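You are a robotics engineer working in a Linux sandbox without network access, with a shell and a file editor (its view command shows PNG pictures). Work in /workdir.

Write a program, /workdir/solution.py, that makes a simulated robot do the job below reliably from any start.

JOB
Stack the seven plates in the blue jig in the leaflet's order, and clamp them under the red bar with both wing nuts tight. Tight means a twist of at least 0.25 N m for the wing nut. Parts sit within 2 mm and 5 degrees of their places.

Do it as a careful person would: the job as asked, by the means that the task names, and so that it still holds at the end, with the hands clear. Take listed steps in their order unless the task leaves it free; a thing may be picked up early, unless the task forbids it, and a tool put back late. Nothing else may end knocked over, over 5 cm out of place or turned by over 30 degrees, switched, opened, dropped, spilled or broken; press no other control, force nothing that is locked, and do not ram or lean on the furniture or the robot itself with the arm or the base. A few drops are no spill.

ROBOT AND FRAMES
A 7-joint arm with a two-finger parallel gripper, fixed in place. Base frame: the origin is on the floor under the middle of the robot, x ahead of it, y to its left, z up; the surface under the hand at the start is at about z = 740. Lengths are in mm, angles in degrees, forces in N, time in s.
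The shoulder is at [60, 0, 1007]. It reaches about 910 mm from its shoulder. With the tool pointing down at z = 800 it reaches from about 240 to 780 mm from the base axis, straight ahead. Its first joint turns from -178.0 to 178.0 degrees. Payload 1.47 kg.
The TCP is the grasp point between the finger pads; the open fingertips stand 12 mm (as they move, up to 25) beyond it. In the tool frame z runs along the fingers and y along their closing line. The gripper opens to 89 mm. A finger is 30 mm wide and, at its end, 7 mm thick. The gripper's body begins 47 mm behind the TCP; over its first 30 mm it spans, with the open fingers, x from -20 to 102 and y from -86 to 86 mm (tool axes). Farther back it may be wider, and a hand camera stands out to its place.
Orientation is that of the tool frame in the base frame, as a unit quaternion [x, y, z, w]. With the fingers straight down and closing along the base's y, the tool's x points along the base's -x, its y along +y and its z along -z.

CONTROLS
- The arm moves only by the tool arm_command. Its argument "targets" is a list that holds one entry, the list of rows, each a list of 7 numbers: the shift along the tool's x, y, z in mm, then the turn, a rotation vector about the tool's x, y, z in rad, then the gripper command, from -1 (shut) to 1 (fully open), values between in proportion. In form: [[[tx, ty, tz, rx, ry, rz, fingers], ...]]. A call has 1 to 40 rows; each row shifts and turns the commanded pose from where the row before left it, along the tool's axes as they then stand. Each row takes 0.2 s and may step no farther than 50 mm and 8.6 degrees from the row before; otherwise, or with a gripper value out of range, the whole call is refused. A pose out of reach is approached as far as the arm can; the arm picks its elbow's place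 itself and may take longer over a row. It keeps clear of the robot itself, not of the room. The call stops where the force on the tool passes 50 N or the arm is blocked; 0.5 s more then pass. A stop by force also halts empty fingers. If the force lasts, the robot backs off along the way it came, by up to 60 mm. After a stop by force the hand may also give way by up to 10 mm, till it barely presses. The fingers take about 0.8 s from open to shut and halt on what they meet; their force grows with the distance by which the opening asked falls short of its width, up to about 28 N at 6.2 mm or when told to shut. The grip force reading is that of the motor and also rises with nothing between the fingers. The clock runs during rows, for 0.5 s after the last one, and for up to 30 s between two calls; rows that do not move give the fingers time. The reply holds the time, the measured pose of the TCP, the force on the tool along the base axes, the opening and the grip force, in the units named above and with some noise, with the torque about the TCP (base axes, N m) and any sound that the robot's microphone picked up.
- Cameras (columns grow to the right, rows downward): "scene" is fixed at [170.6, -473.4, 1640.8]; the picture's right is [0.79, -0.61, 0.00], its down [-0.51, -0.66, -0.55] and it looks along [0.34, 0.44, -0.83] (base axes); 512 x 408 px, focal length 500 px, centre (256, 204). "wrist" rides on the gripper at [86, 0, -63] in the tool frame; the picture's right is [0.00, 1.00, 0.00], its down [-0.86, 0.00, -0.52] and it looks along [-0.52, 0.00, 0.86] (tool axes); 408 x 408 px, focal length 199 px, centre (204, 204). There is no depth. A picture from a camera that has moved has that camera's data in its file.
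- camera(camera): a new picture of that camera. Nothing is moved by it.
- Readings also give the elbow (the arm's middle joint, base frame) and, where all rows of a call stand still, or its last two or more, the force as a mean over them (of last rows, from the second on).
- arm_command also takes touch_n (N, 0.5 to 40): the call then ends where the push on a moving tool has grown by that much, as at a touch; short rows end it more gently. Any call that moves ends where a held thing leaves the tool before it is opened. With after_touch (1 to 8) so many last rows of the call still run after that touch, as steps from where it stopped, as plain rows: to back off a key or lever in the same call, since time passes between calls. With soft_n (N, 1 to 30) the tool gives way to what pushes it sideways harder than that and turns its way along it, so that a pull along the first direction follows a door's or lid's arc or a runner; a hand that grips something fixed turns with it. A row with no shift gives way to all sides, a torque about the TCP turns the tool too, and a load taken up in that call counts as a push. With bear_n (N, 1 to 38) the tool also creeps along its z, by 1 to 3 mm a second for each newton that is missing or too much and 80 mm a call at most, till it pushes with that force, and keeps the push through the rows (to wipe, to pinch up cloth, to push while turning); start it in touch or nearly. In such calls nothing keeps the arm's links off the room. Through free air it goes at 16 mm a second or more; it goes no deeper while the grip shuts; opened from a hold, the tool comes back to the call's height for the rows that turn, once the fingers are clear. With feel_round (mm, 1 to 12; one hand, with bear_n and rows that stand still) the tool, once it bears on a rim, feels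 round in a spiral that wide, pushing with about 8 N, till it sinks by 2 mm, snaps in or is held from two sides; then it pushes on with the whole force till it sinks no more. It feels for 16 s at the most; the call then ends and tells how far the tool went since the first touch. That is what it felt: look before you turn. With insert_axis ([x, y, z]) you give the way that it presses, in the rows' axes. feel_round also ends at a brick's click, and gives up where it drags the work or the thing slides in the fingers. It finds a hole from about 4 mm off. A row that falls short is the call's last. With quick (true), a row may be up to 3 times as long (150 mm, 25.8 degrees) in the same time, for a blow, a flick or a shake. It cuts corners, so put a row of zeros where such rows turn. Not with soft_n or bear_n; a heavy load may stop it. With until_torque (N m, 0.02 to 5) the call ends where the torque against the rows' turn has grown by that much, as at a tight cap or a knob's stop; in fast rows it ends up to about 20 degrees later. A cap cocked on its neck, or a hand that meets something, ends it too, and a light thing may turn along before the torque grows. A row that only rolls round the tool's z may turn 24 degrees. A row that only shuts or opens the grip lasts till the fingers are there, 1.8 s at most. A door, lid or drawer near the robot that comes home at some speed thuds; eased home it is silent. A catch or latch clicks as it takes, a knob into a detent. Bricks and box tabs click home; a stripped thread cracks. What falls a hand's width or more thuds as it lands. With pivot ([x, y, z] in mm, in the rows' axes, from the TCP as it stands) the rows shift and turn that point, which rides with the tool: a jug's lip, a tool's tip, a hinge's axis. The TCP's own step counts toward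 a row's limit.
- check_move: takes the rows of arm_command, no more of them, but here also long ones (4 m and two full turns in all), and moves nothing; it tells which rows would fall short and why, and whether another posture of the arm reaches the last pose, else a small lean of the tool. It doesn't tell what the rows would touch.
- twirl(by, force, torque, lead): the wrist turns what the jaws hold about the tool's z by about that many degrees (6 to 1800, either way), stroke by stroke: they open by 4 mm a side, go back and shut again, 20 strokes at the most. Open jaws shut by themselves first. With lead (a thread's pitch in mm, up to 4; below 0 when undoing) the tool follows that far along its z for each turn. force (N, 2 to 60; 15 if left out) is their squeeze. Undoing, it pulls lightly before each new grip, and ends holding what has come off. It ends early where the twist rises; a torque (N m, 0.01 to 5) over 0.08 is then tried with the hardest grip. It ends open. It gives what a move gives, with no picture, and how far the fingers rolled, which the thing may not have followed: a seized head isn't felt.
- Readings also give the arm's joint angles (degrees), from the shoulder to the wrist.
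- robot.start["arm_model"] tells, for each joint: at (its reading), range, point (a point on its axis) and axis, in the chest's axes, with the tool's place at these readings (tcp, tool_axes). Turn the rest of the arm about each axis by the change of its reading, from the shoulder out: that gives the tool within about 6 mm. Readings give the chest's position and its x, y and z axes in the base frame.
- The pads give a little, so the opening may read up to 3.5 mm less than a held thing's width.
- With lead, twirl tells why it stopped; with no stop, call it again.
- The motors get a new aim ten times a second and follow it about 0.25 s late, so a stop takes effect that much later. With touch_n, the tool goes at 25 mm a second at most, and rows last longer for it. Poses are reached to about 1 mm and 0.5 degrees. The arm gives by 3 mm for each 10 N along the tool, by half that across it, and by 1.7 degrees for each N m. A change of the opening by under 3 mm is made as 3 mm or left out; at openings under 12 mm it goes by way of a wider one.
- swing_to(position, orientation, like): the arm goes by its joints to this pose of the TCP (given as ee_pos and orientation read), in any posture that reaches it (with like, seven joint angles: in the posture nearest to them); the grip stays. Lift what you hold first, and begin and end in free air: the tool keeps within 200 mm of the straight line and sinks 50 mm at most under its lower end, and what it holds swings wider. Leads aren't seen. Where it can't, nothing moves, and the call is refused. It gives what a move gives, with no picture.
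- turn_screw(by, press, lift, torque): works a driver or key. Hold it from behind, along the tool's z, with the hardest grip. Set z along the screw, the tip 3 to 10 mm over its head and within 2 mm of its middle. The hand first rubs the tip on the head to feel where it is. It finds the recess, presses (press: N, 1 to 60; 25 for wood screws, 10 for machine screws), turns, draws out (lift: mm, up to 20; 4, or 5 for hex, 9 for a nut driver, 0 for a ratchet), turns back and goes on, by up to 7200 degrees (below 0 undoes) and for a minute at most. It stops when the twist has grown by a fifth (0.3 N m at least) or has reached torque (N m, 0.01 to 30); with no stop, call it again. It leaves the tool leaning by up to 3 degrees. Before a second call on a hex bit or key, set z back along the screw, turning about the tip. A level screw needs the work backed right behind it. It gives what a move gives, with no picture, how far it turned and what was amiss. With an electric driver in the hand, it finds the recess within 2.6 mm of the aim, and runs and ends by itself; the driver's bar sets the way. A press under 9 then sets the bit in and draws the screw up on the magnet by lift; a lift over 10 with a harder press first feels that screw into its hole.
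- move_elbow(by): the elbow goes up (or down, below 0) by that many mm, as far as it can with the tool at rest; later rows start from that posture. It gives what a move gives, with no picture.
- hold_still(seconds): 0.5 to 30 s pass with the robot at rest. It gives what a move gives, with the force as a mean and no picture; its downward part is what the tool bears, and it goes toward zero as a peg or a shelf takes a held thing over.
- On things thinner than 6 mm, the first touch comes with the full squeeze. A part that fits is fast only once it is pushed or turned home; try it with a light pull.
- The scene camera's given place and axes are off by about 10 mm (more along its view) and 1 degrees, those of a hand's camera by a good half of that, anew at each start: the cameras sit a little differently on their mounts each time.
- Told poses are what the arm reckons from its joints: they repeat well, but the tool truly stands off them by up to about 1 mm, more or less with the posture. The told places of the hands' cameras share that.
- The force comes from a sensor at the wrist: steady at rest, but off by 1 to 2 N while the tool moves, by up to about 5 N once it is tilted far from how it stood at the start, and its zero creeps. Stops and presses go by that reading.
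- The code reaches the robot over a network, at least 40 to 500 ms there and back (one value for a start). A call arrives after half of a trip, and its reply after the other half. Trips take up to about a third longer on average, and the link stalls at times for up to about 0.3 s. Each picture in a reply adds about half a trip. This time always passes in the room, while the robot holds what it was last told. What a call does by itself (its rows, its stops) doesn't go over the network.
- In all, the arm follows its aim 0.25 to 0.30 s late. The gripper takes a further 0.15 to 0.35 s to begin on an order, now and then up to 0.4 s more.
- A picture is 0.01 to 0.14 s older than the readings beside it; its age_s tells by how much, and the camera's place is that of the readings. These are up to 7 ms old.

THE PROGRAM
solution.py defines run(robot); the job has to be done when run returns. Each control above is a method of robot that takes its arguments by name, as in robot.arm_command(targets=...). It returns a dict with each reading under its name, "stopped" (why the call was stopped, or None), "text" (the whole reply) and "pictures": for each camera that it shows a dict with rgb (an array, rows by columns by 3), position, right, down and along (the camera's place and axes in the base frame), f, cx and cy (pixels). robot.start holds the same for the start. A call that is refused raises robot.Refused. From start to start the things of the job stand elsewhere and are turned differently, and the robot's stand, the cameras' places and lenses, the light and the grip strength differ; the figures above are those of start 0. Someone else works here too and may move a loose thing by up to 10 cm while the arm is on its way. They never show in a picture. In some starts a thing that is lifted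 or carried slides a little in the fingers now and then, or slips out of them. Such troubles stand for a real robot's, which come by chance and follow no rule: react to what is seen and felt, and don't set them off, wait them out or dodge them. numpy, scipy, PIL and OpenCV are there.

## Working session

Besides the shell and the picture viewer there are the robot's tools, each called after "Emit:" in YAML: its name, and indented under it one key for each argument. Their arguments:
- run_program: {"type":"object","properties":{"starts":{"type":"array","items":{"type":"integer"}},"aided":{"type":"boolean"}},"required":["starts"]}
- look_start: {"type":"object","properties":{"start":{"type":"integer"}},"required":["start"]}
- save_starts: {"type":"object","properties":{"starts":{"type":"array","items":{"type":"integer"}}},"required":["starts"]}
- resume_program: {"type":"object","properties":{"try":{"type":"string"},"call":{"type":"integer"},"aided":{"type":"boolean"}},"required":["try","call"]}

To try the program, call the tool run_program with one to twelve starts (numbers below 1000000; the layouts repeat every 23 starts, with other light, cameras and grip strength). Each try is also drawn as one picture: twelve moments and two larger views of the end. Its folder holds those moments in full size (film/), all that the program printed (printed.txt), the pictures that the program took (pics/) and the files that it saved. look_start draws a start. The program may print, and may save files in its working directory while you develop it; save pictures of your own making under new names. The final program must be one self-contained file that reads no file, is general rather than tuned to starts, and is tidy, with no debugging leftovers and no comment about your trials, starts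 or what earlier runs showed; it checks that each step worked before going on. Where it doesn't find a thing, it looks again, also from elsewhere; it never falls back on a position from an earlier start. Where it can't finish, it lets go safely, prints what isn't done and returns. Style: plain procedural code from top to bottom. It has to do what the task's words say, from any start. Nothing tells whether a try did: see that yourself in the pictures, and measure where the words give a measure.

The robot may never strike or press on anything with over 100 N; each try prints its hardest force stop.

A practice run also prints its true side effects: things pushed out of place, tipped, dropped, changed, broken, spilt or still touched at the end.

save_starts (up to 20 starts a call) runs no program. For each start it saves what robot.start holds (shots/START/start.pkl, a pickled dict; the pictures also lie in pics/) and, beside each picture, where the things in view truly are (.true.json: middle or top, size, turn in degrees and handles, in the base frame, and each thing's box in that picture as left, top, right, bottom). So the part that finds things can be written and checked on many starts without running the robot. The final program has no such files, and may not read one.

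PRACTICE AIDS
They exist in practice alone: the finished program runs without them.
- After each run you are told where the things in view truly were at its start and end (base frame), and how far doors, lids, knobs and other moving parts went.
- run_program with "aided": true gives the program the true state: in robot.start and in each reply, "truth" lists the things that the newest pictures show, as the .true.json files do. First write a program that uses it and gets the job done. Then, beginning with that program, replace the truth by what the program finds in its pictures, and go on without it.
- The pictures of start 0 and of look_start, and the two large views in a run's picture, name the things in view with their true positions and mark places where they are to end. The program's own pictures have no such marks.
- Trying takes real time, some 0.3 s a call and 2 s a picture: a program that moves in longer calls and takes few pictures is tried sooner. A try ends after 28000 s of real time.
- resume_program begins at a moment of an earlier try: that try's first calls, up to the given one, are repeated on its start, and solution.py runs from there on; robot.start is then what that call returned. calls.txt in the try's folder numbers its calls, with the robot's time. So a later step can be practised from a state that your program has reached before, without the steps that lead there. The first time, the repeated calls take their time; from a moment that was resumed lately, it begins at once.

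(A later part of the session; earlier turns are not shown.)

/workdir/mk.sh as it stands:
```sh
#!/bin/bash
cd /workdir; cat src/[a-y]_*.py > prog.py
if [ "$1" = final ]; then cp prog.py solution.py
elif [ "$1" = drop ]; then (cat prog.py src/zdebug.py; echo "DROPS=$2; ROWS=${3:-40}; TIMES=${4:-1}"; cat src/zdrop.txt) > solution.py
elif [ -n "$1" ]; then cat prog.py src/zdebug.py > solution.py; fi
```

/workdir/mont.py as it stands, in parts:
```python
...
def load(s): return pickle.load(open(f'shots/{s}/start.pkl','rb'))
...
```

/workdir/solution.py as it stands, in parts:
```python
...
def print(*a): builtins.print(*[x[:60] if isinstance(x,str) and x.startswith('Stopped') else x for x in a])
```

```bash
cd /workdir; python3 - <<'E'
s=open('src/zdrop.txt').read()
s=s.replace("def print(*a): builtins.print(*[x[:60] if isinstance(x,str) and x.startswith('Stopped') else x for x in a])","def print(*a,**k): builtins.print(*[x[:70] if isinstance(x,str) and x.startswith('Stopped') else x for x in a],**k)")
open('src/zdrop.txt','w').write(s)
E
cat > smoke.py <<'E'
import pickle,runpy,os,numpy as np,builtins,dis,types
from scipy.spatial.transform import Rotation as R
S=pickle.load(open('/workdir/shots/0/start.pkl','rb')); os.chdir('/tmp')
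class Done(BaseException): pass
class Robot:
    start=S; n=0
    class Refused(Exception): pass
    def r(s,**k):
        s.n+=1
        if s.n>8: raise Done
        return {**S,'text':'','stopped':None}
    arm_command=swing_to=hold_still=camera=r
g=runpy.run_path('/workdir/solution.py')
def names(c):
    for i in dis.get_instructions(c):
        if i.opname=='LOAD_GLOBAL': yield i.argval
    for k in c.co_consts:
        if isinstance(k,types.CodeType): yield from names(k)
used=set(names(compile(open('/workdir/solution.py').read(),'s','exec')))
print('undefined:',[n for n in used if n not in g and not hasattr(builtins,n)])
try: g['run'](Robot())
except Done: print('smoke ok')
E
./mk.sh drop "(3,2,1)" 42 2; python3 smoke.py
```

```text
undefined: []
smoke ok
```

Emit:
run_program:
  starts: [12,13,14,15,16,17,18,19]

```text
start 12: the program ran to its end; ended at 2195 s after 878 calls; force stops 1, the hardest at 50 N; side effects: none; picture: runs/021_start12/film.png
truly, at the start (base frame, mm): thick black plate middle [608.0, 138.0, 758.0], turned -2.0 degrees; copper plate middle [537.0, -289.0, 756.0], turned -36.0 degrees; bright plate middle [612.0, 257.0, 756.0], turned -2.0 degrees; blued plate middle [466.0, -386.0, 757.0], turned -36.0 degrees; bright plate middle [605.0, 78.0, 756.0], turned -2.0 degrees; copper plate middle [610.0, 197.0, 756.0], turned -2.0 degrees; thick black plate middle [502.0, -337.0, 758.0], turned -36.0 degrees; clamp bar middle [431.0, -434.0, 759.0], turned -36.0 degrees; wing nut middle [517.0, -25.0, 750.0], turned 174.0 degrees; wing nut middle [702.0, 70.0, 750.0], turned -45.0 degrees; plate rest middle [484.0, -362.0, 747.0], turned -126.0 degrees
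truly, at the end (base frame, mm): thick black plate middle [605.0, -89.0, 768.0], turned 90.0 degrees; copper plate middle [605.0, -89.0, 775.0], turned 90.0 degrees; bright plate middle [605.0, -90.0, 790.0], turned 90.0 degrees; blued plate middle [605.0, -90.0, 785.0], turned 90.0 degrees; bright plate middle [605.0, -90.0, 779.0], turned 90.0 degrees; copper plate middle [605.0, -90.0, 795.0], turned 90.0 degrees; thick black plate middle [605.0, -89.0, 801.0], turned 90.0 degrees; clamp bar middle [606.0, -90.0, 811.0], turned 90.0 degrees; wing nut middle [605.0, -14.0, 832.0], turned -66.0 degrees; wing nut middle [605.0, -166.0, 832.0], turned 98.0 degrees; plate rest middle [484.0, -362.0, 747.0], turned -126.0 degrees; leaflet middle [870.0, -17.0, 873.0], turned -92.0 degrees; plate rest middle [621.0, 174.0, 747.0], turned -166.0 degrees
426 DROP bar [-0.2, -0.0, 109.6]
430 lower_in the red bar has slipped out of the fingers
514 DROP nut [86.1, 18.7, 139.0]
518 start_nut a move was cut short
608 take the fingers missed the wing nut
700 take the fingers met something over the wing nut
995 DROP nut [76.0, -0.7, 124.6]
998 start_nut a move was cut short
1335 DROP nut [-75.7, -0.1, 113.7]
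1338 start_nut the wing nut has slipped out of the fingers
1525 DROP nut [-76.3, 0.4, 133.2]
1528 start_nut a move was cut short
1622 take a move was cut short
1868 set_aside a move was cut short
2153 start_nut the wing nut does not come to lie right
Stopped, because test over. Not done: tightening the nuts.
end 2195 real 2348

start 13: the program ran to its end; ended at 1595 s after 693 calls; force stops 3, the hardest at 62 N; side effects: none; picture: runs/021_start13/film.png
truly, at the start (base frame, mm): thick black plate middle [591.0, 226.0, 758.0], turned 27.0 degrees; copper plate middle [575.0, -244.0, 756.0], turned -7.0 degrees; bright plate middle [537.0, 333.0, 756.0], turned 27.0 degrees; blued plate middle [560.0, -363.0, 757.0], turned -7.0 degrees; bright plate middle [618.0, 172.0, 756.0], turned 27.0 degrees; copper plate middle [564.0, 279.0, 756.0], turned 27.0 degrees; thick black plate middle [568.0, -304.0, 758.0], turned -7.0 degrees; clamp bar middle [553.0, -423.0, 759.0], turned -7.0 degrees; wing nut middle [645.0, 97.0, 750.0], turned -7.0 degrees; wing nut middle [508.0, -90.0, 750.0], turned 89.0 degrees; plate rest middle [564.0, -334.0, 747.0], turned -97.0 degrees
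truly, at the end (base frame, mm): thick black plate middle [605.0, -39.0, 768.0], turned 90.0 degrees; copper plate middle [605.0, -40.0, 775.0], turned 90.0 degrees; bright plate middle [605.0, -39.0, 790.0], turned 90.0 degrees; blued plate middle [605.0, -40.0, 785.0], turned 90.0 degrees; bright plate middle [605.0, -39.0, 779.0], turned 90.0 degrees; copper plate middle [605.0, -40.0, 795.0], turned 90.0 degrees; thick black plate middle [605.0, -39.0, 801.0], turned 90.0 degrees; clamp bar middle [605.0, -40.0, 811.0], turned 90.0 degrees; wing nut middle [497.0, 184.0, 750.0], turned 141.0 degrees; wing nut middle [605.0, 36.0, 832.0], turned -98.0 degrees; plate rest middle [577.0, 253.0, 747.0], turned -63.0 degrees; leaflet middle [877.0, -58.0, 873.0], turned -107.0 degrees
345 DROP bar [-0.3, 0.0, 107.8]
348 lower_in the red bar has slipped out of the fingers
416 DROP nut [76.6, 0.7, 116.5]
420 start_nut the wing nut has slipped out of the fingers
913 DROP nut [136.9, -41.0, 51.3]
916 take a move was cut short
1106 set_aside the wing nut has slipped out of the fingers
1237 DROP nut [88.6, 62.4, 140.0]
1241 start_nut a move was cut short
1318 take the fingers missed the wing nut
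1480 take the fingers missed the wing nut
1559 take a move was cut short
1570 take a move was cut short
1589 take a move was cut short
Stopped, because a move was cut short. Not done: fitting a wing nut, t
end 1595 real 1906

start 14: the program ran to its end; ended at 1681 s after 761 calls; force stops 0; side effects: none; picture: runs/021_start14/film.png
truly, at the start (base frame, mm): thick black plate middle [594.0, 206.0, 758.0], turned 6.0 degrees; copper plate middle [502.0, -241.0, 756.0], turned 24.0 degrees; bright plate middle [581.0, 325.0, 756.0], turned 6.0 degrees; blued plate middle [550.0, -351.0, 757.0], turned 24.0 degrees; bright plate middle [601.0, 146.0, 756.0], turned 6.0 degrees; copper plate middle [588.0, 266.0, 756.0], turned 6.0 degrees; thick black plate middle [526.0, -296.0, 758.0], turned 24.0 degrees; clamp bar middle [574.0, -406.0, 759.0], turned 24.0 degrees; wing nut middle [411.0, 30.0, 750.0], turned 91.0 degrees; wing nut middle [502.0, 9.0, 750.0], turned 64.0 degrees; plate rest middle [591.0, 236.0, 747.0], turned -84.0 degrees
truly, at the end (base frame, mm): thick black plate middle [605.0, -40.0, 768.0], turned 90.0 degrees; copper plate middle [605.0, -40.0, 775.0], turned 90.0 degrees; bright plate middle [605.0, -39.0, 790.0], turned 90.0 degrees; blued plate middle [605.0, -39.0, 785.0], turned 90.0 degrees; bright plate middle [605.0, -40.0, 779.0], turned 90.0 degrees; copper plate middle [605.0, -40.0, 795.0], turned 90.0 degrees; thick black plate middle [605.0, -40.0, 801.0], turned 90.0 degrees; clamp bar middle [605.0, -40.0, 811.0], turned -90.0 degrees; wing nut middle [605.0, -116.0, 832.0], turned 103.0 degrees; wing nut middle [605.0, 36.0, 832.0], turned 118.0 degrees; plate rest middle [523.0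, -331.0, 747.0], turned -59.0 degrees; leaflet middle [895.0, 88.0, 873.0], turned -101.0 degrees; plate rest middle [599.0, 239.0, 747.0], turned -82.0 degrees
383 DROP bar [-0.3, 1.2, 141.0]
386 lower_in a move was cut short
506 DROP bar [-0.1, -0.2, 112.7]
510 lower_in the red bar has slipped out of the fingers
556 DROP nut [76.6, -0.3, 118.5]
559 start_nut the wing nut has slipped out of the fingers
649 set_aside a move was cut short
942 start_nut the wing nut does not come to lie right
973 set_aside a move was cut short
1117 DROP nut [239.6, 96.5, 140.3]
1120 start_nut a move was cut short
1361 DROP nut [-75.9, 0.1, 133.3]
1365 start_nut a move was cut short
1574 DROP nut [-78.8, 120.5, 50.6]
1578 take a move was cut short
Stopped, because test over. Not done: tightening the nuts.
end 1680 real 1795

start 15: the program ran to its end; ended at 1393 s after 580 calls; force stops 0; side effects: none; picture: runs/021_start15/film.png
truly, at the start (base frame, mm): thick black plate middle [667.0, 233.0, 758.0], turned -12.0 degrees; copper plate middle [613.0, -211.0, 756.0], turned 26.0 degrees; bright plate middle [692.0, 350.0, 756.0], turned -12.0 degrees; blued plate middle [666.0, -319.0, 757.0], turned 26.0 degrees; bright plate middle [655.0, 174.0, 756.0], turned -12.0 degrees; copper plate middle [680.0, 292.0, 756.0], turned -12.0 degrees; thick black plate middle [639.0, -265.0, 758.0], turned 26.0 degrees; clamp bar middle [692.0, -372.0, 759.0], turned 26.0 degrees; wing nut middle [488.0, 388.0, 750.0], turned -114.0 degrees; wing nut middle [541.0, 125.0, 750.0], turned -103.0 degrees
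truly, at the end (base frame, mm): thick black plate middle [655.0, 11.0, 768.0], turned 90.0 degrees; copper plate middle [655.0, 10.0, 775.0], turned 90.0 degrees; bright plate middle [655.0, 11.0, 790.0], turned 90.0 degrees; blued plate middle [655.0, 10.0, 785.0], turned 90.0 degrees; bright plate middle [655.0, 11.0, 779.0], turned 90.0 degrees; copper plate middle [655.0, 11.0, 795.0], turned 90.0 degrees; thick black plate middle [655.0, 10.0, 801.0], turned 90.0 degrees; clamp bar middle [656.0, 10.0, 811.0], turned 90.0 degrees; wing nut middle [655.0, -66.0, 832.0], turned 108.0 degrees; wing nut middle [655.0, 86.0, 832.0], turned -57.0 degrees; leaflet middle [884.0, 13.0, 873.0], turned -98.0 degrees; plate rest middle [653.0, -292.0, 747.0], turned -64.0 degrees; plate rest middle [674.0, 262.0, 747.0], turned -102.0 degrees
339 DROP bar [-5.7, -0.7, 92.4]
411 DROP nut [-75.9, -0.1, 116.0]
414 start_nut the wing nut has slipped out of the fingers
879 take no wing nut was found
1022 DROP nut [-75.4, 0.7, 119.3]
1025 start_nut the wing nut has slipped out of the fingers
Stopped, because test over. Not done: tightening the nuts.
end 1393 real 1723

start 16: the program ran to its end; ended at 1208 s after 571 calls; force stops 0; side effects: none; picture: runs/021_start16/film.png
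truly, at the start (base frame, mm): thick black plate middle [502.0, 79.0, 758.0], turned -28.0 degrees; copper plate middle [679.0, -285.0, 756.0], turned 16.0 degrees; bright plate middle [558.0, 185.0, 756.0], turned -28.0 degrees; blued plate middle [712.0, -401.0, 757.0], turned 16.0 degrees; bright plate middle [474.0, 26.0, 756.0], turned -28.0 degrees; copper plate middle [530.0, 132.0, 756.0], turned -28.0 degrees; thick black plate middle [696.0, -343.0, 758.0], turned 16.0 degrees; clamp bar middle [728.0, -459.0, 759.0], turned 16.0 degrees; wing nut middle [425.0, -322.0, 750.0], turned -160.0 degrees; wing nut middle [465.0, -134.0, 750.0], turned 180.0 degrees; plate rest middle [516.0, 105.0, 747.0], turned -118.0 degrees
truly, at the end (base frame, mm): thick black plate middle [605.0, -140.0, 801.0], turned 90.0 degrees; copper plate middle [605.0, -140.0, 775.0], turned 90.0 degrees; bright plate middle [605.0, -140.0, 790.0], turned 90.0 degrees; blued plate middle [605.0, -140.0, 785.0], turned 90.0 degrees; bright plate middle [605.0, -140.0, 779.0], turned 90.0 degrees; copper plate middle [605.0, -140.0, 795.0], turned 90.0 degrees; thick black plate middle [605.0, -140.0, 768.0], turned 90.0 degrees; clamp bar middle [605.0, -140.0, 811.0], turned 90.0 degrees; wing nut middle [605.0, -216.0, 832.0], turned 93.0 degrees; wing nut middle [605.0, -64.0, 832.0], turned -72.0 degrees; plate rest middle [704.0, -372.0, 747.0], turned -74.0 degrees; leaflet middle [893.0, -71.0, 873.0], turned -92.0 degrees; plate rest middle [516.0, 105.0, 747.0], turned -118.0 degrees
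358 DROP bar [-12.5, 0.3, 122.9]
361 lower_in a move was cut short
389 take the wing nut is not where it was
505 DROP nut [-68.0, 146.6, 140.2]
509 start_nut a move was cut short
587 take a move was cut short
749 DROP nut [75.5, 0.0, 114.1]
752 start_nut the wing nut has slipped out of the fingers
903 DROP nut [-128.1, 90.1, 139.9]
906 start_nut a move was cut short
1052 DROP nut [-103.4, 27.1, 140.5]
1056 start_nut a move was cut short
Stopped, because test over. Not done: tightening the nuts.
end 1208 real 1316

start 17: the program ran to its end; ended at 1327 s after 615 calls; force stops 0; side effects: none; picture: runs/021_start17/film.png
truly, at the start (base frame, mm): thick black plate middle [663.0, 183.0, 758.0], turned 34.0 degrees; copper plate middle [632.0, -290.0, 756.0], turned -10.0 degrees; bright plate middle [596.0, 282.0, 756.0], turned 34.0 degrees; blued plate middle [611.0, -408.0, 757.0], turned -10.0 degrees; bright plate middle [696.0, 133.0, 756.0], turned 34.0 degrees; copper plate middle [630.0, 232.0, 756.0], turned 34.0 degrees; thick black plate middle [622.0, -349.0, 758.0], turned -10.0 degrees; clamp bar middle [600.0, -467.0, 759.0], turned -10.0 degrees; wing nut middle [608.0, -30.0, 750.0], turned 28.0 degrees; wing nut middle [807.0, -75.0, 750.0], turned -143.0 degrees
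truly, at the end (base frame, mm): thick black plate middle [705.0, -89.0, 801.0], turned 90.0 degrees; copper plate middle [705.0, -90.0, 775.0], turned 90.0 degrees; bright plate middle [705.0, -89.0, 790.0], turned 90.0 degrees; blued plate middle [705.0, -89.0, 785.0], turned 90.0 degrees; bright plate middle [705.0, -89.0, 779.0], turned 90.0 degrees; copper plate middle [705.0, -90.0, 795.0], turned 90.0 degrees; thick black plate middle [705.0, -89.0, 768.0], turned 90.0 degrees; clamp bar middle [705.0, -89.0, 811.0], turned 90.0 degrees; wing nut middle [705.0, -166.0, 832.0], turned 101.0 degrees; wing nut middle [705.0, -14.0, 832.0], turned -67.0 degrees; plate rest middle [616.0, -379.0, 747.0], turned -100.0 degrees; leaflet middle [952.0, 24.0, 873.0], turned -87.0 degrees; plate rest middle [647.0, 208.0, 747.0], turned -56.0 degrees
367 DROP bar [-2.3, -1.0, 126.0]
370 lower_in a move was cut short
444 DROP nut [75.5, -0.2, 132.3]
447 start_nut a move was cut short
591 DROP nut [100.9, 26.3, 140.3]
594 start_nut a move was cut short
747 DROP nut [18.5, 67.2, 139.7]
750 start_nut a move was cut short
1016 DROP nut [-75.1, 0.7, 121.1]
1019 start_nut a move was cut short
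1112 take a move was cut short
Stopped, because test over. Not done: tightening the nuts.
end 1326 real 1446

start 18: the program ran to its end; ended at 1276 s after 628 calls; force stops 1, the hardest at 50 N; side effects: none; picture: runs/021_start18/film.png
truly, at the start (base frame, mm): thick black plate middle [704.0, 122.0, 758.0], turned 29.0 degrees; copper plate middle [580.0, -302.0, 756.0], turned 32.0 degrees; bright plate middle [646.0, 228.0, 756.0], turned 29.0 degrees; blued plate middle [645.0, -404.0, 757.0], turned 32.0 degrees; bright plate middle [732.0, 70.0, 756.0], turned 29.0 degrees; copper plate middle [675.0, 175.0, 756.0], turned 29.0 degrees; thick black plate middle [612.0, -353.0, 758.0], turned 32.0 degrees; clamp bar middle [677.0, -454.0, 759.0], turned 32.0 degrees; wing nut middle [444.0, -87.0, 750.0], turned 35.0 degrees; wing nut middle [469.0, -150.0, 750.0], turned 157.0 degrees
truly, at the end (base frame, mm): thick black plate middle [605.0, -140.0, 801.0], turned 90.0 degrees; copper plate middle [605.0, -140.0, 775.0], turned 90.0 degrees; bright plate middle [605.0, -140.0, 790.0], turned 90.0 degrees; blued plate middle [605.0, -140.0, 785.0], turned 90.0 degrees; bright plate middle [605.0, -140.0, 779.0], turned 90.0 degrees; copper plate middle [605.0, -140.0, 795.0], turned 90.0 degrees; thick black plate middle [605.0, -140.0, 768.0], turned 90.0 degrees; clamp bar middle [605.0, -139.0, 811.0], turned 90.0 degrees; wing nut middle [605.0, -216.0, 832.0], turned -87.0 degrees; wing nut middle [605.0, -64.0, 832.0], turned -72.0 degrees; plate rest middle [634.0, -391.0, 747.0], turned -58.0 degrees; leaflet middle [919.0, -142.0, 873.0], turned -92.0 degrees; plate rest middle [689.0, 149.0, 747.0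], turned -61.0 degrees
314 DROP bar [-284.8, -54.1, 140.3]
317 lower_in a move was cut short
424 DROP bar [-12.7, -0.5, 97.4]
427 lower_in the red bar has slipped out of the fingers
461 DROP nut [76.7, -0.4, 132.3]
464 start_nut a move was cut short
551 take the fingers missed the wing nut
698 DROP nut [-0.6, 103.8, 140.0]
701 start_nut a move was cut short
860 DROP nut [-74.9, 1.2, 129.7]
863 start_nut a move was cut short
1178 DROP nut [-124.1, 112.6, 50.9]
1181 take a move was cut short
Stopped, because test over. Not done: tightening the nuts.
end 1276 real 1478

start 19: the program ran to its end; ended at 1152 s after 561 calls; force stops 0; side effects: none; picture: runs/021_start19/film.png
truly, at the start (base frame, mm): thick black plate middle [534.0, 171.0, 758.0], turned -30.0 degrees; copper plate middle [522.0, -195.0, 756.0], turned 19.0 degrees; bright plate middle [595.0, 275.0, 756.0], turned -30.0 degrees; blued plate middle [562.0, -308.0, 757.0], turned 19.0 degrees; bright plate middle [504.0, 119.0, 756.0], turned -30.0 degrees; copper plate middle [564.0, 223.0, 756.0], turned -30.0 degrees; thick black plate middle [542.0, -251.0, 758.0], turned 19.0 degrees; clamp bar middle [582.0, -365.0, 759.0], turned 19.0 degrees; wing nut middle [678.0, -78.0, 750.0], turned -42.0 degrees; wing nut middle [562.0, -479.0, 750.0], turned 111.0 degrees; plate rest middle [549.0, 197.0, 747.0], turned -120.0 degrees
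truly, at the end (base frame, mm): thick black plate middle [605.0, -40.0, 801.0], turned 90.0 degrees; copper plate middle [605.0, -40.0, 775.0], turned 90.0 degrees; bright plate middle [605.0, -40.0, 790.0], turned 90.0 degrees; blued plate middle [605.0, -40.0, 785.0], turned 90.0 degrees; bright plate middle [605.0, -40.0, 779.0], turned 90.0 degrees; copper plate middle [605.0, -40.0, 795.0], turned 90.0 degrees; thick black plate middle [605.0, -40.0, 768.0], turned 90.0 degrees; clamp bar middle [605.0, -39.0, 811.0], turned 90.0 degrees; wing nut middle [605.0, 36.0, 832.0], turned -61.0 degrees; wing nut middle [605.0, -116.0, 832.0], turned 103.0 degrees; plate rest middle [552.0, -280.0, 747.0], turned -71.0 degrees; leaflet middle [842.0, -31.0, 873.0], turned -83.0 degrees; plate rest middle [549.0, 197.0, 747.0], turned -120.0 degrees
434 DROP nut [45.1, 48.9, 139.9]
438 start_nut a move was cut short
636 DROP nut [76.5, 86.0, 139.8]
640 start_nut a move was cut short
707 take the wing nut is not where it was
836 DROP nut [-75.4, 0.6, 119.9]
839 start_nut the wing nut has slipped out of the fingers
988 DROP nut [-40.7, 147.9, 140.3]
991 start_nut a move was cut short
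Stopped, because test over. Not done: tightening the nuts.
end 1152 real 1258
```

```bash
cd /workdir; cat > lq.sh <<'E'
#!/bin/bash
awk -v a=${2:-0} -v b=${3:-99999} '$1>=a && $1<=b' /workdir/runs/$1/log.txt | grep -v "stopped in row [0-9]*: the force on the tool \(rose\|grew\|has grown\)" | awk '/< best_grasp/{g=$0; next} /< take |! take/{print g} /DROP|< inspect|! take|! set_aside|< take |stopped|> sweep/{print}' | tr -d "'{}," | sed 's/np.float64//g; s/; the commanded.*//; s/twist: 0.0 //; s/rough: False //; s/twist: 0 //; s/None //; s/name: nut pose: //; s/ T \[[^]]*\]//; s/stopped in row//; s/best_grasp cost:/G/; s/rough: True/R/; s/width: /w/; s/tool: //' | tr -s ' ' | cut -c1-${W:-125}
E
grep -h -o "stopped in row [0-9]*: .\{40\}" runs/021*/log.txt | cut -d: -f2 | sort | uniq -c; ./lq.sh 021_start12 518 1000; echo ...; ./lq.sh 021_start12 1528 2200
```

```text
    116  the force on the tool changed by as much
      5  the force on the tool passed its limit a
     14  the held thing left the tool; the comman
 520.9 > sweep 0
 581.5 < inspect (0.59 [623.2 70.7 750.9 -116.1 76.3] (-0.24))
 602.2 . 293 [601.6 84.3 770.4 171.1 48.0] F [-0.1 -0.1 2.7] o 55.6 j3 -58 j7 -97 10: the force on the tool changed by as muc
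 606.0 . 295 [600.0 84.5 774.1 171.0 47.9] F [-0.2 1.3 1.2] o 0.0 j3 -58 j7 -97 1: the held thing left the tool
 595.7 < G 119.04 w36.72 R [604.2 84.5 765.1 171.0 48.0] 
 607.9 ! take the fingers missed the wing nut
 612.4 > sweep 0
 682.1 < inspect (0.47 [625.9 87.3 754.3 49.3 67.8] (-0.38))
 699.6 . 330 [627.3 90.8 779.5 -72.2 24.0] F [-0.1 0.4 0.1] o 58.8 j3 27 j7 -111 8: the force on the tool changed by as much 
 693.6 < G 130.66 w41.21 R [624.9 95.3 766.9 -72.1 24.0] 
 699.6 ! take the fingers met something over the wing nut
 704.1 > sweep 0
 764.7 < inspect (0.59 [627.3 87.4 751.5 -126.9 74.1] (-0.27))
 783.0 . 362 [625.7 107.4 772.2 -112.9 23.7] F [0.4 0.2 0.6] o 49.1 j3 7 j7 -37 10: the force on the tool changed by as much 
 776.5 < G 113.71 w36.75 R [624.7 106.5 767.4 -112.6 24.0] 
 788.3 < take [-7.7 6.8 30.2 -45.1 87.9]
 796.3 . 367 [485.5 110.1 801.8 -165.5 49.9] F [0.2 1.0 0.9] o 12.0 j3 -118 j7 -47 4: the force on the tool changed by as muc
 824.1 < inspect (0.03 [536.8 142.4 782.5 9.5 35.6] (-0.81))
 824.1 > sweep 0
 895.7 < inspect (0.56 [591.4 90.0 753.9 -17.0 71.5] (-0.32))
 918.5 . 411 [594.4 98.6 769.5 -100.1 24.1] F [0.3 0.4 0.4] o 17.7 j3 6 j7 -107 1: the held thing left the tool
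 907.9 < G 136.76 w41.03 R [592.7 98.4 767.0 -100.1 24.0] 
 920.5 < take [-14.5 0.1 10.6 -87.0 47.4]
 930.3 . 414 [486.2 90.1 768.1 -167.9 50.0] F [0.9 0.8 0.4] o 17.7 j3 63 j7 -63 16: the force on the tool changed by as much 
 956.2 < inspect (0.58 [479.9 87.5 740.0 -139.3 0.0] (1.0))
 969.0 < G 0 w42 [479.9 87.8 766.5 130.6 0.0] 
 983.4 < take [0.1 -0.0 27.0 -90.0 0.2]
 994.8 DROP nut [605.9 -13.6 864.6 -46.3 0.1]
...
 1531.5 > sweep 0
 1594.3 < inspect (0.6 [485.9 -145.7 750.3 74.7 76.6] (-0.23))
 1620.2 . 661 [473.7 -130.3 772.1 -46.4 23.9] F [0.8 -0.5 0.1] o 16.9 j3 -36 j7 -89 1: the force on the tool passed its limit
 1621.5 . 662 [473.9 -130.2 787.9 -46.3 24.0] F [0.9 -0.1 -0.2] o 0.0 j3 -34 j7 -94 3: the held thing left the tool
 1606.9 < G 102.21 w41.25 R [472.2 -130.6 766.9 -46.2 24.0] 
 1621.5 ! take a move was cut short
 1626.4 > sweep 0
 1695.7 < inspect (0.63 [493.4 -146.8 750.8 139.7 75.5] (-0.25))
 1713.0 < G 102.77 w41.27 R [474.4 -154.0 766.9 22.3 24.0] 
 1727.2 < take [-10.1 -0.4 24.7 128.5 80.2]
 1739.3 . 703 [466.2 -150.0 780.0 159.7 50.1] F [1.0 0.7 0.9] o 16.9 j3 118 j7 55 13: the force on the tool changed by as muc
 1767.7 < inspect (0.62 [490.2 -165.3 751.3 -86.4 74.9] (-0.26))
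 1778.3 < G 113.29 w36.8 R [502.1 -154.7 766.4 -100.8 8.0] 
 1793.7 < take [-9.8 -6.9 22.7 10.6 80.6]
 1805.1 . 729 [486.1 -149.8 776.2 160.4 50.4] F [1.5 0.4 0.8] o 12.5 j3 49 j7 -38 16: the force on the tool changed by as muc
 1830.5 < inspect (0.62 [511.5 -153.4 750.8 133.3 76.1] (-0.24))
 1854.1 . 748 [505.2 -174.2 769.5 72.6 24.1] F [1.0 -0.2 0.4] o 16.1 j3 -14 j7 46 1: the held thing left the tool
 1845.7 < G 102.49 w41.26 R [505.8 -173.0 766.9 72.3 24.0] 
 1856.0 < take [-12.2 0.3 25.9 52.2 79.9]
 1866.0 . 751 [485.6 -169.5 785.8 158.2 50.2] F [1.3 0.2 0.3] o 15.6 j3 -47 j7 34 11: the force on the tool changed by as muc
 1867.5 . 752 [485.5 -169.4 789.2 158.2 50.2] F [1.3 -0.2 0.3] o 0.0 j3 -47 j7 34 2: the held thing left the tool
 1867.5 ! set_aside a move was cut short
 1872.2 > sweep 0
 1943.4 < inspect (0.56 [514.3 -175.9 753.4 -132.8 60.3] (-0.49))
 1958.6 < G 118.81 w36.85 R [523.6 -191.1 767.4 90.6 24.0] 
 1968.8 < take [-7.7 6.3 20.6 173.9 78.5]
 1979.2 . 790 [485.0 -169.9 775.5 158.0 50.0] F [1.0 0.3 1.2] o 17.9 j3 -45 j7 35 15: the force on the tool changed by as muc
 1999.5 < inspect (0.68 [508.5 -184.4 752.0 -54.2 71.4] (-0.32))
 2018.8 < G 114.89 w36.88 R [522.3 -181.0 765.1 151.1 0.0] 
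 2029.1 < take [-10.9 6.7 13.6 -154.2 71.3]
 2037.4 . 812 [485.6 -169.1 773.1 158.2 50.2] F [1.6 0.5 -0.1] o 20.8 j3 32 j7 -22 15: the force on the tool changed by as mu
 2062.2 < inspect (0.6 [506.0 -183.0 750.9 -54.7 76.2] (-0.24))
 2073.8 < G 113.07 w41.25 R [509.8 -171.0 765.9 -110.1 8.0] 
 2084.3 < take [-15.0 0.5 13.2 -66.1 68.3]
 2120.0 < inspect (0.57 [484.8 -169.8 739.9 82.5 0.0] (1.0))
 2130.9 < G 8 w42 [481.2 -169.3 767.7 172.5 8.0] 
 2142.3 < take [-1.2 0.0 28.1 89.7 8.1]
 2149.4 . 856 [466.6 -190.4 767.9 155.0 7.8] F [1.4 -0.5 0.1] o 41.6 j3 -6 j7 -3 16: the force on the tool changed by as much
 2160.2 < G 0 w42 [468.9 -191.3 766.6 155.1 0.0] 
 2170.6 < take [-0.1 0.0 26.9 89.8 0.2]
 2182.4 . 873 [605.3 -165.1 857.8 -61.7 0.1] F [1.1 -1.2 0.1] o 41.6 j3 8 j7 -132 11: the force on the tool changed by as muc
```

```bash
cd /workdir && ls && wc -l src/* && cat mk.sh && cat src/a_geo.py
```

```text
ba0.py
ba1.py
ba2.py
ba3.py
common.py
e1.py
e2.py
e3.py
e4.py
ef.py
exp_lib.py
lf.py
lg.sh
log.txt
lq.sh
m2.py
m3.py
mk.sh
mont.py
nz.py
pics
prog.py
r2.py
raw.sh
reach.py
runs
shots
smoke.py
solution.py
src
src_bak1
st1.py
st2.py
start0
sub.py
t1.py
t2.py
t20.py
t21.py
t22.py
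t23.py
t24.py
t25.py
t26.py
t27.py
t28.py
t29.py
t3.py
t30.py
t31.py
t4.py
t5.py
t6.py
t7.py
t8.py
tl.py
v
zoom.py
  197 src/a_geo.py
  147 src/b_edge.py
  177 src/c_find.py
  170 src/d_move.py
   69 src/e_scene.py
  116 src/e_tumbled.py
  200 src/f_pick.py
   58 src/g_stack.py
   95 src/h_nut.py
   73 src/i_run.py
   53 src/zdebug.py
   26 src/zdrop.txt
 1381 total
#!/bin/bash
cd /workdir; cat src/[a-y]_*.py > prog.py
if [ "$1" = final ]; then cp prog.py solution.py
elif [ "$1" = drop ]; then (cat prog.py src/zdebug.py; echo "DROPS=$2; ROWS=${3:-40}; TIMES=${4:-1}"; cat src/zdrop.txt) > solution.py
elif [ -n "$1" ]; then cat prog.py src/zdebug.py > solution.py; fi
"""Stack seven plates in the jig, lay the red bar on them and tighten both wing nuts.

Lengths are in mm and angles in degrees. A pose is a 4 x 4 matrix in the base frame. The frame
of a part lies in the middle of its underside, with x along its length.
"""
from collections import Counter
from contextlib import suppress
from functools import cache
from itertools import product
from types import SimpleNamespace

import cv2
import numpy as np
from scipy.spatial import ConvexHull
from scipy.spatial.transform import Rotation

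TABLE = 740.0
SHOULDER = np.array([60.0, 0.0, 1007.0])
REST_HEIGHT = 14.0
ANVIL_HEIGHT = 24.0
WALL_HEIGHT = 64.4
CLAMP_HEIGHT = 76.0
STUD_HEIGHT = 92.7
STUD_OFFSET = 76.0
LEAFLET_ORDER = ["black", "copper", "bright", "blued", "bright", "copper", "black"]

# Colours as log(R/G) and log(B/G), counted from the table top's colour.
COLOURS = {"table": (0, 0), "shade": (0.08, 0.03), "wood": (0.2, -0.13), "copper": (0.36, -0.22),
           "red": (0.5, 0.19), "grey": (-0.1, 0.26), "slate": (-0.33, 0.47), "blue": (-0.33, 0.72)}
CELL = 2.0
MAP = np.stack(np.meshgrid(np.arange(290, 960, CELL), np.arange(-640, 580, CELL), [TABLE],
                           indexing="ij"), -1)[:, :, 0]

now = SimpleNamespace()


class Setback(Exception):
    """A step did not work."""


# ---------------------------------------------------------------- geometry

def frame(place=(0, 0, 0), yaw=0.0, pitch=0.0, roll=0.0):
    pose = np.eye(4)
    pose[:3, :3] = Rotation.from_euler("ZYX", [yaw, pitch, roll], degrees=True).as_matrix()
    pose[:3, 3] = place
    return pose


def nudge(change):
    """The pose, or poses, that a shift (mm) and a rotation vector (rad) stand for."""
    pose = np.tile(np.eye(4), (*change.shape[:-1], 1, 1))
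    pose[..., :3, :3] = Rotation.from_rotvec(change[..., 3:]).as_matrix()
    pose[..., :3, 3] = change[..., :3]
    return pose


def carry(pose, points):
    return np.asarray(points) @ pose[:3, :3].T + pose[:3, 3]


def yaw_of(pose):
    return np.degrees(np.arctan2(-pose[0, 1], pose[1, 1]))


def tilt_of(pose):
    return np.degrees(np.arccos(min(1.0, abs(pose[2, 2]))))


def is_flat(pose):
    return pose[2, 2] > np.cos(np.radians(4.5))


def level(pose, height):
    """The pose, laid flat at a height."""
    return frame([*pose[:2, 3], height], yaw_of(pose))


def middle_of(part):
    return carry(part.pose, [0, 0, KINDS[part.name].height / 2])


def apart(one, other):
    return np.linalg.norm(one[:2, 3] - other[:2, 3])


def wrap(angle, period):
    return (angle + period / 2) % period - period / 2


def box(xs, ys, zs):
    return np.array(list(product(xs, ys, zs)), float)


def ring(x, radius, z):
    angle = np.linspace(0, 2 * np.pi, 24, endpoint=False)
    return np.c_[x + radius * np.cos(angle), radius * np.sin(angle), np.full(24, z)]


def model(solids, holes=(), step=2.0):
    """Points along the edges of convex solids and round holes, with the faces that meet there."""
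    faces, rows = [], []
    for corners in solids:
        hull = ConvexHull(corners)
        normal = hull.equations[:, :3]
        faces.append(np.unique(hull.equations.round(5), axis=0))
        for i, k in product(range(len(normal)), range(3)):
            j = hull.neighbors[i, k]
            if j > i and normal[i] @ normal[j] < 0.9999:
                a, b = corners[np.delete(hull.simplices[i], k)]
                length = np.linalg.norm(b - a)
                count = max(1, round(length / step))
                rows += [[a + (b - a) * (n + 0.5) / count, (b - a) / length, normal[i], normal[j]]
                         for n in range(count)]
    for hole in holes:
        for point in ring(*hole):
            out = (point - [hole[0], 0, hole[2]]) / hole[1]
            rows.append([point, [-out[1], out[0], 0], [0, 0, 1], -out])
    point, along, face_a, face_b = np.array(rows).transpose(1, 0, 2)
    return SimpleNamespace(faces=faces, corners=np.vstack(solids), point=point, along=along,
                           face_a=face_a, face_b=face_b)


def jig_model():
    solids = [box((-97.9, 97.9), (-42, 42), (0, 13.5)),
              box((-50, 50), (-13, 13), (12, ANVIL_HEIGHT))]
    for end in (1, -1):
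        solids.append(np.r_[box((end * 50.4, end * 59.9), (-22.2, 22.2), (12, 58)),
                            box((end * 52.3, end * 59.9), (-22.2, 22.2), [WALL_HEIGHT])])
        solids.append(np.r_[ring(end * STUD_OFFSET, 3.8, 12),
                            ring(end * STUD_OFFSET, 3.8, STUD_HEIGHT - 2),
                            ring(end * STUD_OFFSET, 3.0, STUD_HEIGHT)])
        for side in (1, -1):
            solids.append(np.r_[
                box((end * 39.3, end * 59.9), (side * 16.4, side * 22.2), (12, 58)),
                box((end * 39.3, end * 59.9), (side * 18.3, side * 22.2), [WALL_HEIGHT])])
    return model(solids, step=3.0)


def nut_model():
    profile = [(7, 2), (17.5, 7.4), (20.4, 14.2), (20.4, 21.2), (12.8, 21.2), (7, 11)]
    wings = [np.array([(end * x, y, z) for x, z in profile for y in (-2.3, 2.3)])
             for end in (1, -1)]
    return model([np.r_[ring(0, 9.6, 0), ring(0, 7.5, 13)], *wings], [(0, 4.4, 13)], step=1.2)


def slab_model(length, width, height, holes=()):
    return model([box((-length / 2, length / 2), (-width / 2, width / 2), (0, height))], holes)


def kind(name, colours, length, width, height, proof=0.55, shape=None):
    """A kind of part; proof is how much of its outline a picture has to bear out."""
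    return SimpleNamespace(name=name, colours=colours, length=length, width=width, height=height,
                           proof=proof, shape=shape or slab_model(length, width, height))


KINDS = {
    "black": kind("black plate", ["grey"], 100, 32, 9, 0.36),
    "bright": kind("bright plate", ["grey"], 100, 32, 5),
    "copper": kind("copper plate", ["copper"], 100, 32, 4),
    "blued": kind("blued plate", ["blue"], 100, 32, 6),
    "bar": kind("red bar", ["red"], 180, 24, 10, 0.55,
                slab_model(180, 24, 10, [(STUD_OFFSET, 4.6, 10), (-STUD_OFFSET, 4.6, 10)])),
    "nut": kind("wing nut", ["grey"], 42, 19, 21, 0.3, nut_model()),
}
JIG = jig_model()
LEAFLET = model([np.r_[box((0, 195), (-220, 220), [0]), box([130], (-220, 220), [268])]], step=500)
RAIL = model([box((-6, 6), (-32, 32), (0, REST_HEIGHT))], step=500)
JIG_ROOM = model([box((-98, 98), (-42, 42), (0, 14)),
                  *(box((end * 39, end * 82), (-22, 22), (0, 94)) for end in (1, -1)),
                  *(box((end * 76, end * 92), (-36, 36), (0, 20)) for end in (1, -1))], step=500)
LEANS = np.array([frame(pitch=180 + lean) for lean in range(-24, 51)]
                 + [frame(pitch=180, roll=roll) for roll in (-35, -20, 20, 35)])


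def tip_of(opening):
    """How far the fingertips stand beyond the TCP."""
    return np.interp(opening, [0, 20, 32, 49, 67, 89], [24.7, 25.5, 25.3, 23.4, 20.0, 12.7])


def finger(opening, side):
    """Corners round one finger and its links, in the tool frame."""
    inner, tip = opening / 2, tip_of(opening)
    return np.r_[box((-13, 13), (inner, inner + 7), [tip]),
                 box((-16, 16), (inner, inner + 13), [tip - 20]),
                 box((-18, 18), (inner, inner + 40), [-47])] * [1, side, 1]


@cache
def hand(opening):
    """Points on the fingers, the gripper's body, the camera and the wrist, in the tool frame."""
    side = min(86, opening / 2 + 42)
    return model([finger(opening, 1), finger(opening, -1),
                  box((-20, 20), (-side, side), (-77, -47)),
                  box((20, 104), (-24, 24), (-100, -47)),
                  box((-50, 50), (-70, 70), (-170, -77))], step=9).point
```

```bash
cd /workdir && cat src/d_move.py src/e_scene.py
```

```text
# ---------------------------------------------------------------- moving the arm

def downward(place, yaw, lean=0.0):
    """A tool pose with the fingers down; a lean points them toward the camera's side."""
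    return frame(place, yaw, 180 + lean)


def raised(pose, by):
    return frame([0, 0, by]) @ pose


def bearing(pose):
    return np.degrees(np.arctan2(pose[1, 3], pose[0, 3] - SHOULDER[0]))


def wrist_turn(pose):
    """Where a tool pose lies in the last joint's range, from 0 to 360."""
    return (bearing(pose) - yaw_of(pose)) % 360


def overreach(pose):
    """By how much a tool pose is too far for the arm; below 0 where it is within reach."""
    arm = carry(pose, [0, 0, -246.8]) - SHOULDER
    along = arm @ pose[:3, 2]
    return np.hypot(along, np.linalg.norm(arm - along * pose[:3, 2]) - 76) - 636


def drawn_in(pose):
    """The pose, moved toward the robot as far as is needed to reach it."""
    while overreach(pose) > 0 and pose[0, 3] > 200:
        pose = frame(carry(frame(yaw=bearing(pose)), [-3, 0, 0])) @ pose
    return pose


def lifted(pose, height):
    """The pose, raised to a height at least."""
    return drawn_in(raised(pose, max(0, height - pose[2, 3])))


def way(start, goal, step=40.0, turn=8.0):
    """Poses along a straight line, turning the way that the last joint allows."""
    spin = (bearing(goal) - wrist_turn(goal)) - (bearing(start) - wrist_turn(start))
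    rest = Rotation.from_matrix((frame(yaw=spin) @ start)[:3, :3].T @ goal[:3, :3]).as_rotvec()
    shift = goal[:3, 3] - start[:3, 3]
    count = 1 + int(max(np.linalg.norm(shift) / step,
                        (abs(spin) + np.degrees(np.linalg.norm(rest))) / turn))
    poses = []
    for share in np.arange(1, count + 1) / count:
        poses.append(frame(yaw=spin * share) @ start @ nudge(np.r_[0, 0, 0, rest * share]))
        poses[-1][:3, 3] = start[:3, 3] + shift * share
    return poses


def known_things(jig, but=None):
    """Poses and shapes of all that is known to stand on the table."""
    parts = [(part.pose, KINDS[part.name].shape) for part in now.parts if part is not but]
    things = [(now.leaflet, LEAFLET), (now.jig, jig), *now.fixed, *parts]
    return [(pose, shape) for pose, shape in things if pose is not None]


def gaps(points, jig=JIG_ROOM, but=None):
    """For each point, the gap to the nearest known thing; below 0 inside one."""
    gap = np.full(points.shape[:-1], 99.0)
    for pose, shape in known_things(jig, but):
        local = carry(np.linalg.inv(pose), points)
        for planes in shape.faces:
            gap = np.minimum(gap, (local @ planes[:, :3].T + planes[:, 3]).max(-1))
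    return gap


def note(reply):
    """Keeps a reply's readings, and tells whether the call ran to its end."""
    now.tool = np.eye(4)
    now.tool[:3] = np.c_[Rotation.from_quat(reply["orientation"]).as_matrix(), reply["ee_pos"]]
    now.opening, now.joints = reply["opening"], reply["joint angles"]
    now.force, now.torque = np.array(reply["contact_force"]), np.array(reply["ft_torque"])
    return not reply.get("stopped")


def follow(poses, **options):
    """Moves through poses, and tells whether the last one was reached without a stop."""
    rows = []
    for before, after in zip([now.tool, *poses], poses):
        step = np.linalg.inv(before) @ after
        rows.append([*step[:3, 3].tolist(), *Rotation.from_matrix(step[:3, :3]).as_rotvec().tolist(),
                     now.fingers])
    for i in range(0, len(rows), 40):
        reply = now.robot.arm_command(targets=[rows[i:i + 40]], **options)
        if not note(reply):
            return False
        if "out of reach" in reply["text"] and np.linalg.norm((now.tool - poses[-1])[:3, 3]) > 3:
            raise Setback("the arm does not reach that far")
    return True


def move(*goals, step=40.0):
    """Moves through free air."""
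    poses = [now.tool]
    for goal in goals:
        poses += way(poses[-1], goal, step)
    if not follow(poses[1:] + poses[-1:]):
        raise Setback("a move was cut short")


def settle(goal):
    """Comes down onto a pose in steps, each of which corrects what the arm missed before."""
    for above in (7, 2, 1, 0.5, 0, 0):
        move(raised(goal, above))
        miss = np.linalg.inv(goal) @ now.tool
        if above < 7 and apart(goal, now.tool) < 0.5 and abs(yaw_of(miss)) < 0.4:
            break


def feel(goal, force, step):
    """Moves slowly until a touch, and tells whether the goal was reached without one."""
    return follow(way(now.tool, goal, step), touch_n=force)


def unwind():
    """Swings the arm, high over the table, into the posture with the elbow up."""
    home = downward([450, now.tool[1, 3] / 2, 1070], -180)
    quaternion = Rotation.from_matrix(home[:3, :3]).as_quat().tolist()
    for yaw in (yaw_of(now.tool), -180):
        with suppress(Setback):
            move(lifted(now.tool, 900), downward(home[:3, 3], yaw))
        with suppress(now.robot.Refused):
            note(now.robot.swing_to(position=home[:3, 3].tolist(), orientation=quaternion,
                                    like=[float(bearing(home)), -10, 0, 110, 0, 80, 0]))
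            return


def travel(goal):
    """Goes to a tool pose: up, over and down, on a way that clears the known things."""
    if abs(now.joints[2]) > 72:
        unwind()
    points = hand(round(now.opening))
    if now.load is not None:
        points = np.r_[points, carry(now.load.pose, KINDS[now.load.name].shape.point[::4])]
    best, widest = None, -np.inf
    for height, back in ((880, 0), (920, 0), (920, 50), (970, 50), (970, 120)):
        ends = [frame([-back, 0, max(0, height - pose[2, 3])]) @ pose for pose in (now.tool, goal)]
        across = [drawn_in(pose) for pose in [ends[0], *way(*ends)]]
        gap = gaps(np.vstack([carry(pose, points) for pose in across])).min()
        if gap > widest + 1:
            best, widest = across, gap
        if gap > 12:
            break
    move(*best, goal, step=46.0)


def grip(opening):
    fingers = float(np.clip(opening / 44.45 - 1, -1, 1))
    if fingers != now.fingers:
        now.fingers = fingers
        follow([now.tool])


def wait():
    """Lets the arm come to rest, so that the force is a steady mean."""
    note(now.robot.hold_still(seconds=0.5))


def look():
    """Takes a wrist picture; the camera's place also gives a steadier pose of the tool."""
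    picture = now.robot.camera(camera="wrist")["pictures"]["wrist"]
    now.offsets.append(np.linalg.inv(eye_of(picture)) @ now.tool)
    now.tool = eye_of(picture) @ np.mean(now.offsets, 0)
    return digest(picture, now.tool, now.opening)


# ---------------------------------------------------------------- getting to know the table

def sweep(turn):
    """Pictures of the whole table from above; each turn sees it from other places."""
    rows = [((470, 25), (590, 25)), ((450, 10), (540, 32)), ((480, 35), (610, 12))][turn % 3]
    across = [(280, 70, -140, -350), (290, 130, -40, -220, -400), (220, 20, -180, -380)][turn % 3]
    grip(89)
    views = []
    for (x, lean), ys in zip(rows, (across, across[::-1])):
        for y in ys:
            travel(drawn_in(downward([x, y, 950], -180, lean)))
            views.append(look())
    return views


def measure_jig():
    """Looks at the jig from all round, to fit both its pose and the camera's mount."""
    now.jig = frame(now.jig[:3, 3], 90 + wrap(yaw_of(now.jig) - 90, 180))
    views = []
    for along, across, height, yaw in ((0, 0, 160, 45), (0, -10, 160, 0), (15, -10, 125, 0),
                                       (0, 45, 175, 90), (0, 25, 135, 90), (0, -10, 160, 135),
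                                       (45, -10, 135, 180), (-30, -10, 135, 180),
                                       (0, 0, 165, 180), (0, 0, 120, 180)):
        travel(drawn_in(now.jig @ downward([along, across, height], yaw)))
        views.append(look())
    for _ in range(3):
        places = [scan(JIG, [now.jig], [view], (20, 20, 12), 2)[:3, 3] for view in views]
        now.jig = level(frame(np.mean(places, 0), yaw_of(now.jig)), TABLE)
        for reach in (12, 9, 6, 4, 3, 2):
            now.jig = level(fit(JIG, now.jig, views, (10, 10, 0.01, 0.01, 0.01, 4),
                                (6, 6, 10, 1, 1, 1), (reach,) * 3), TABLE)
    return min(support(JIG, now.jig, view) for view in views) > 0.4


def missing():
    """How many parts of each kind are still to be fitted but have not been found."""
    return Counter(now.todo) - Counter(part.name for part in now.parts)


def take_stock(views):
    """Notes where the leaflet, the parts and their rests are, and tells whether all are there."""
    now.leaflet = find_leaflet(views)
    now.parts = sorted(find_parts(views), key=lambda part: apart(part.pose, now.jig))
    now.fixed = [(part.pose @ frame([x, 0, -REST_HEIGHT]), RAIL)
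                 for part in now.parts for x in (-30, 30)
                 if abs(part.pose[2, 3] - TABLE - REST_HEIGHT) < 4]
    return Counter(now.todo) == Counter(part.name for part in now.parts)


def get_ready():
    """Finds the jig and the parts, looking again from elsewhere while something is missing."""
    unwind()
    for turn in range(3):
        now.mount = np.eye(4)
        views = sweep(turn)
        learn_table(views)
        now.jig = find_jig(views)
        if now.jig is not None:
            now.leaflet = find_leaflet(views)
            if measure_jig():
                break
    else:
        raise Setback("the jig was not found")
    for more in (1, 2):
        if take_stock(views):
            return
        views = views[-10:] + sweep(turn + more)
    take_stock(views)
```

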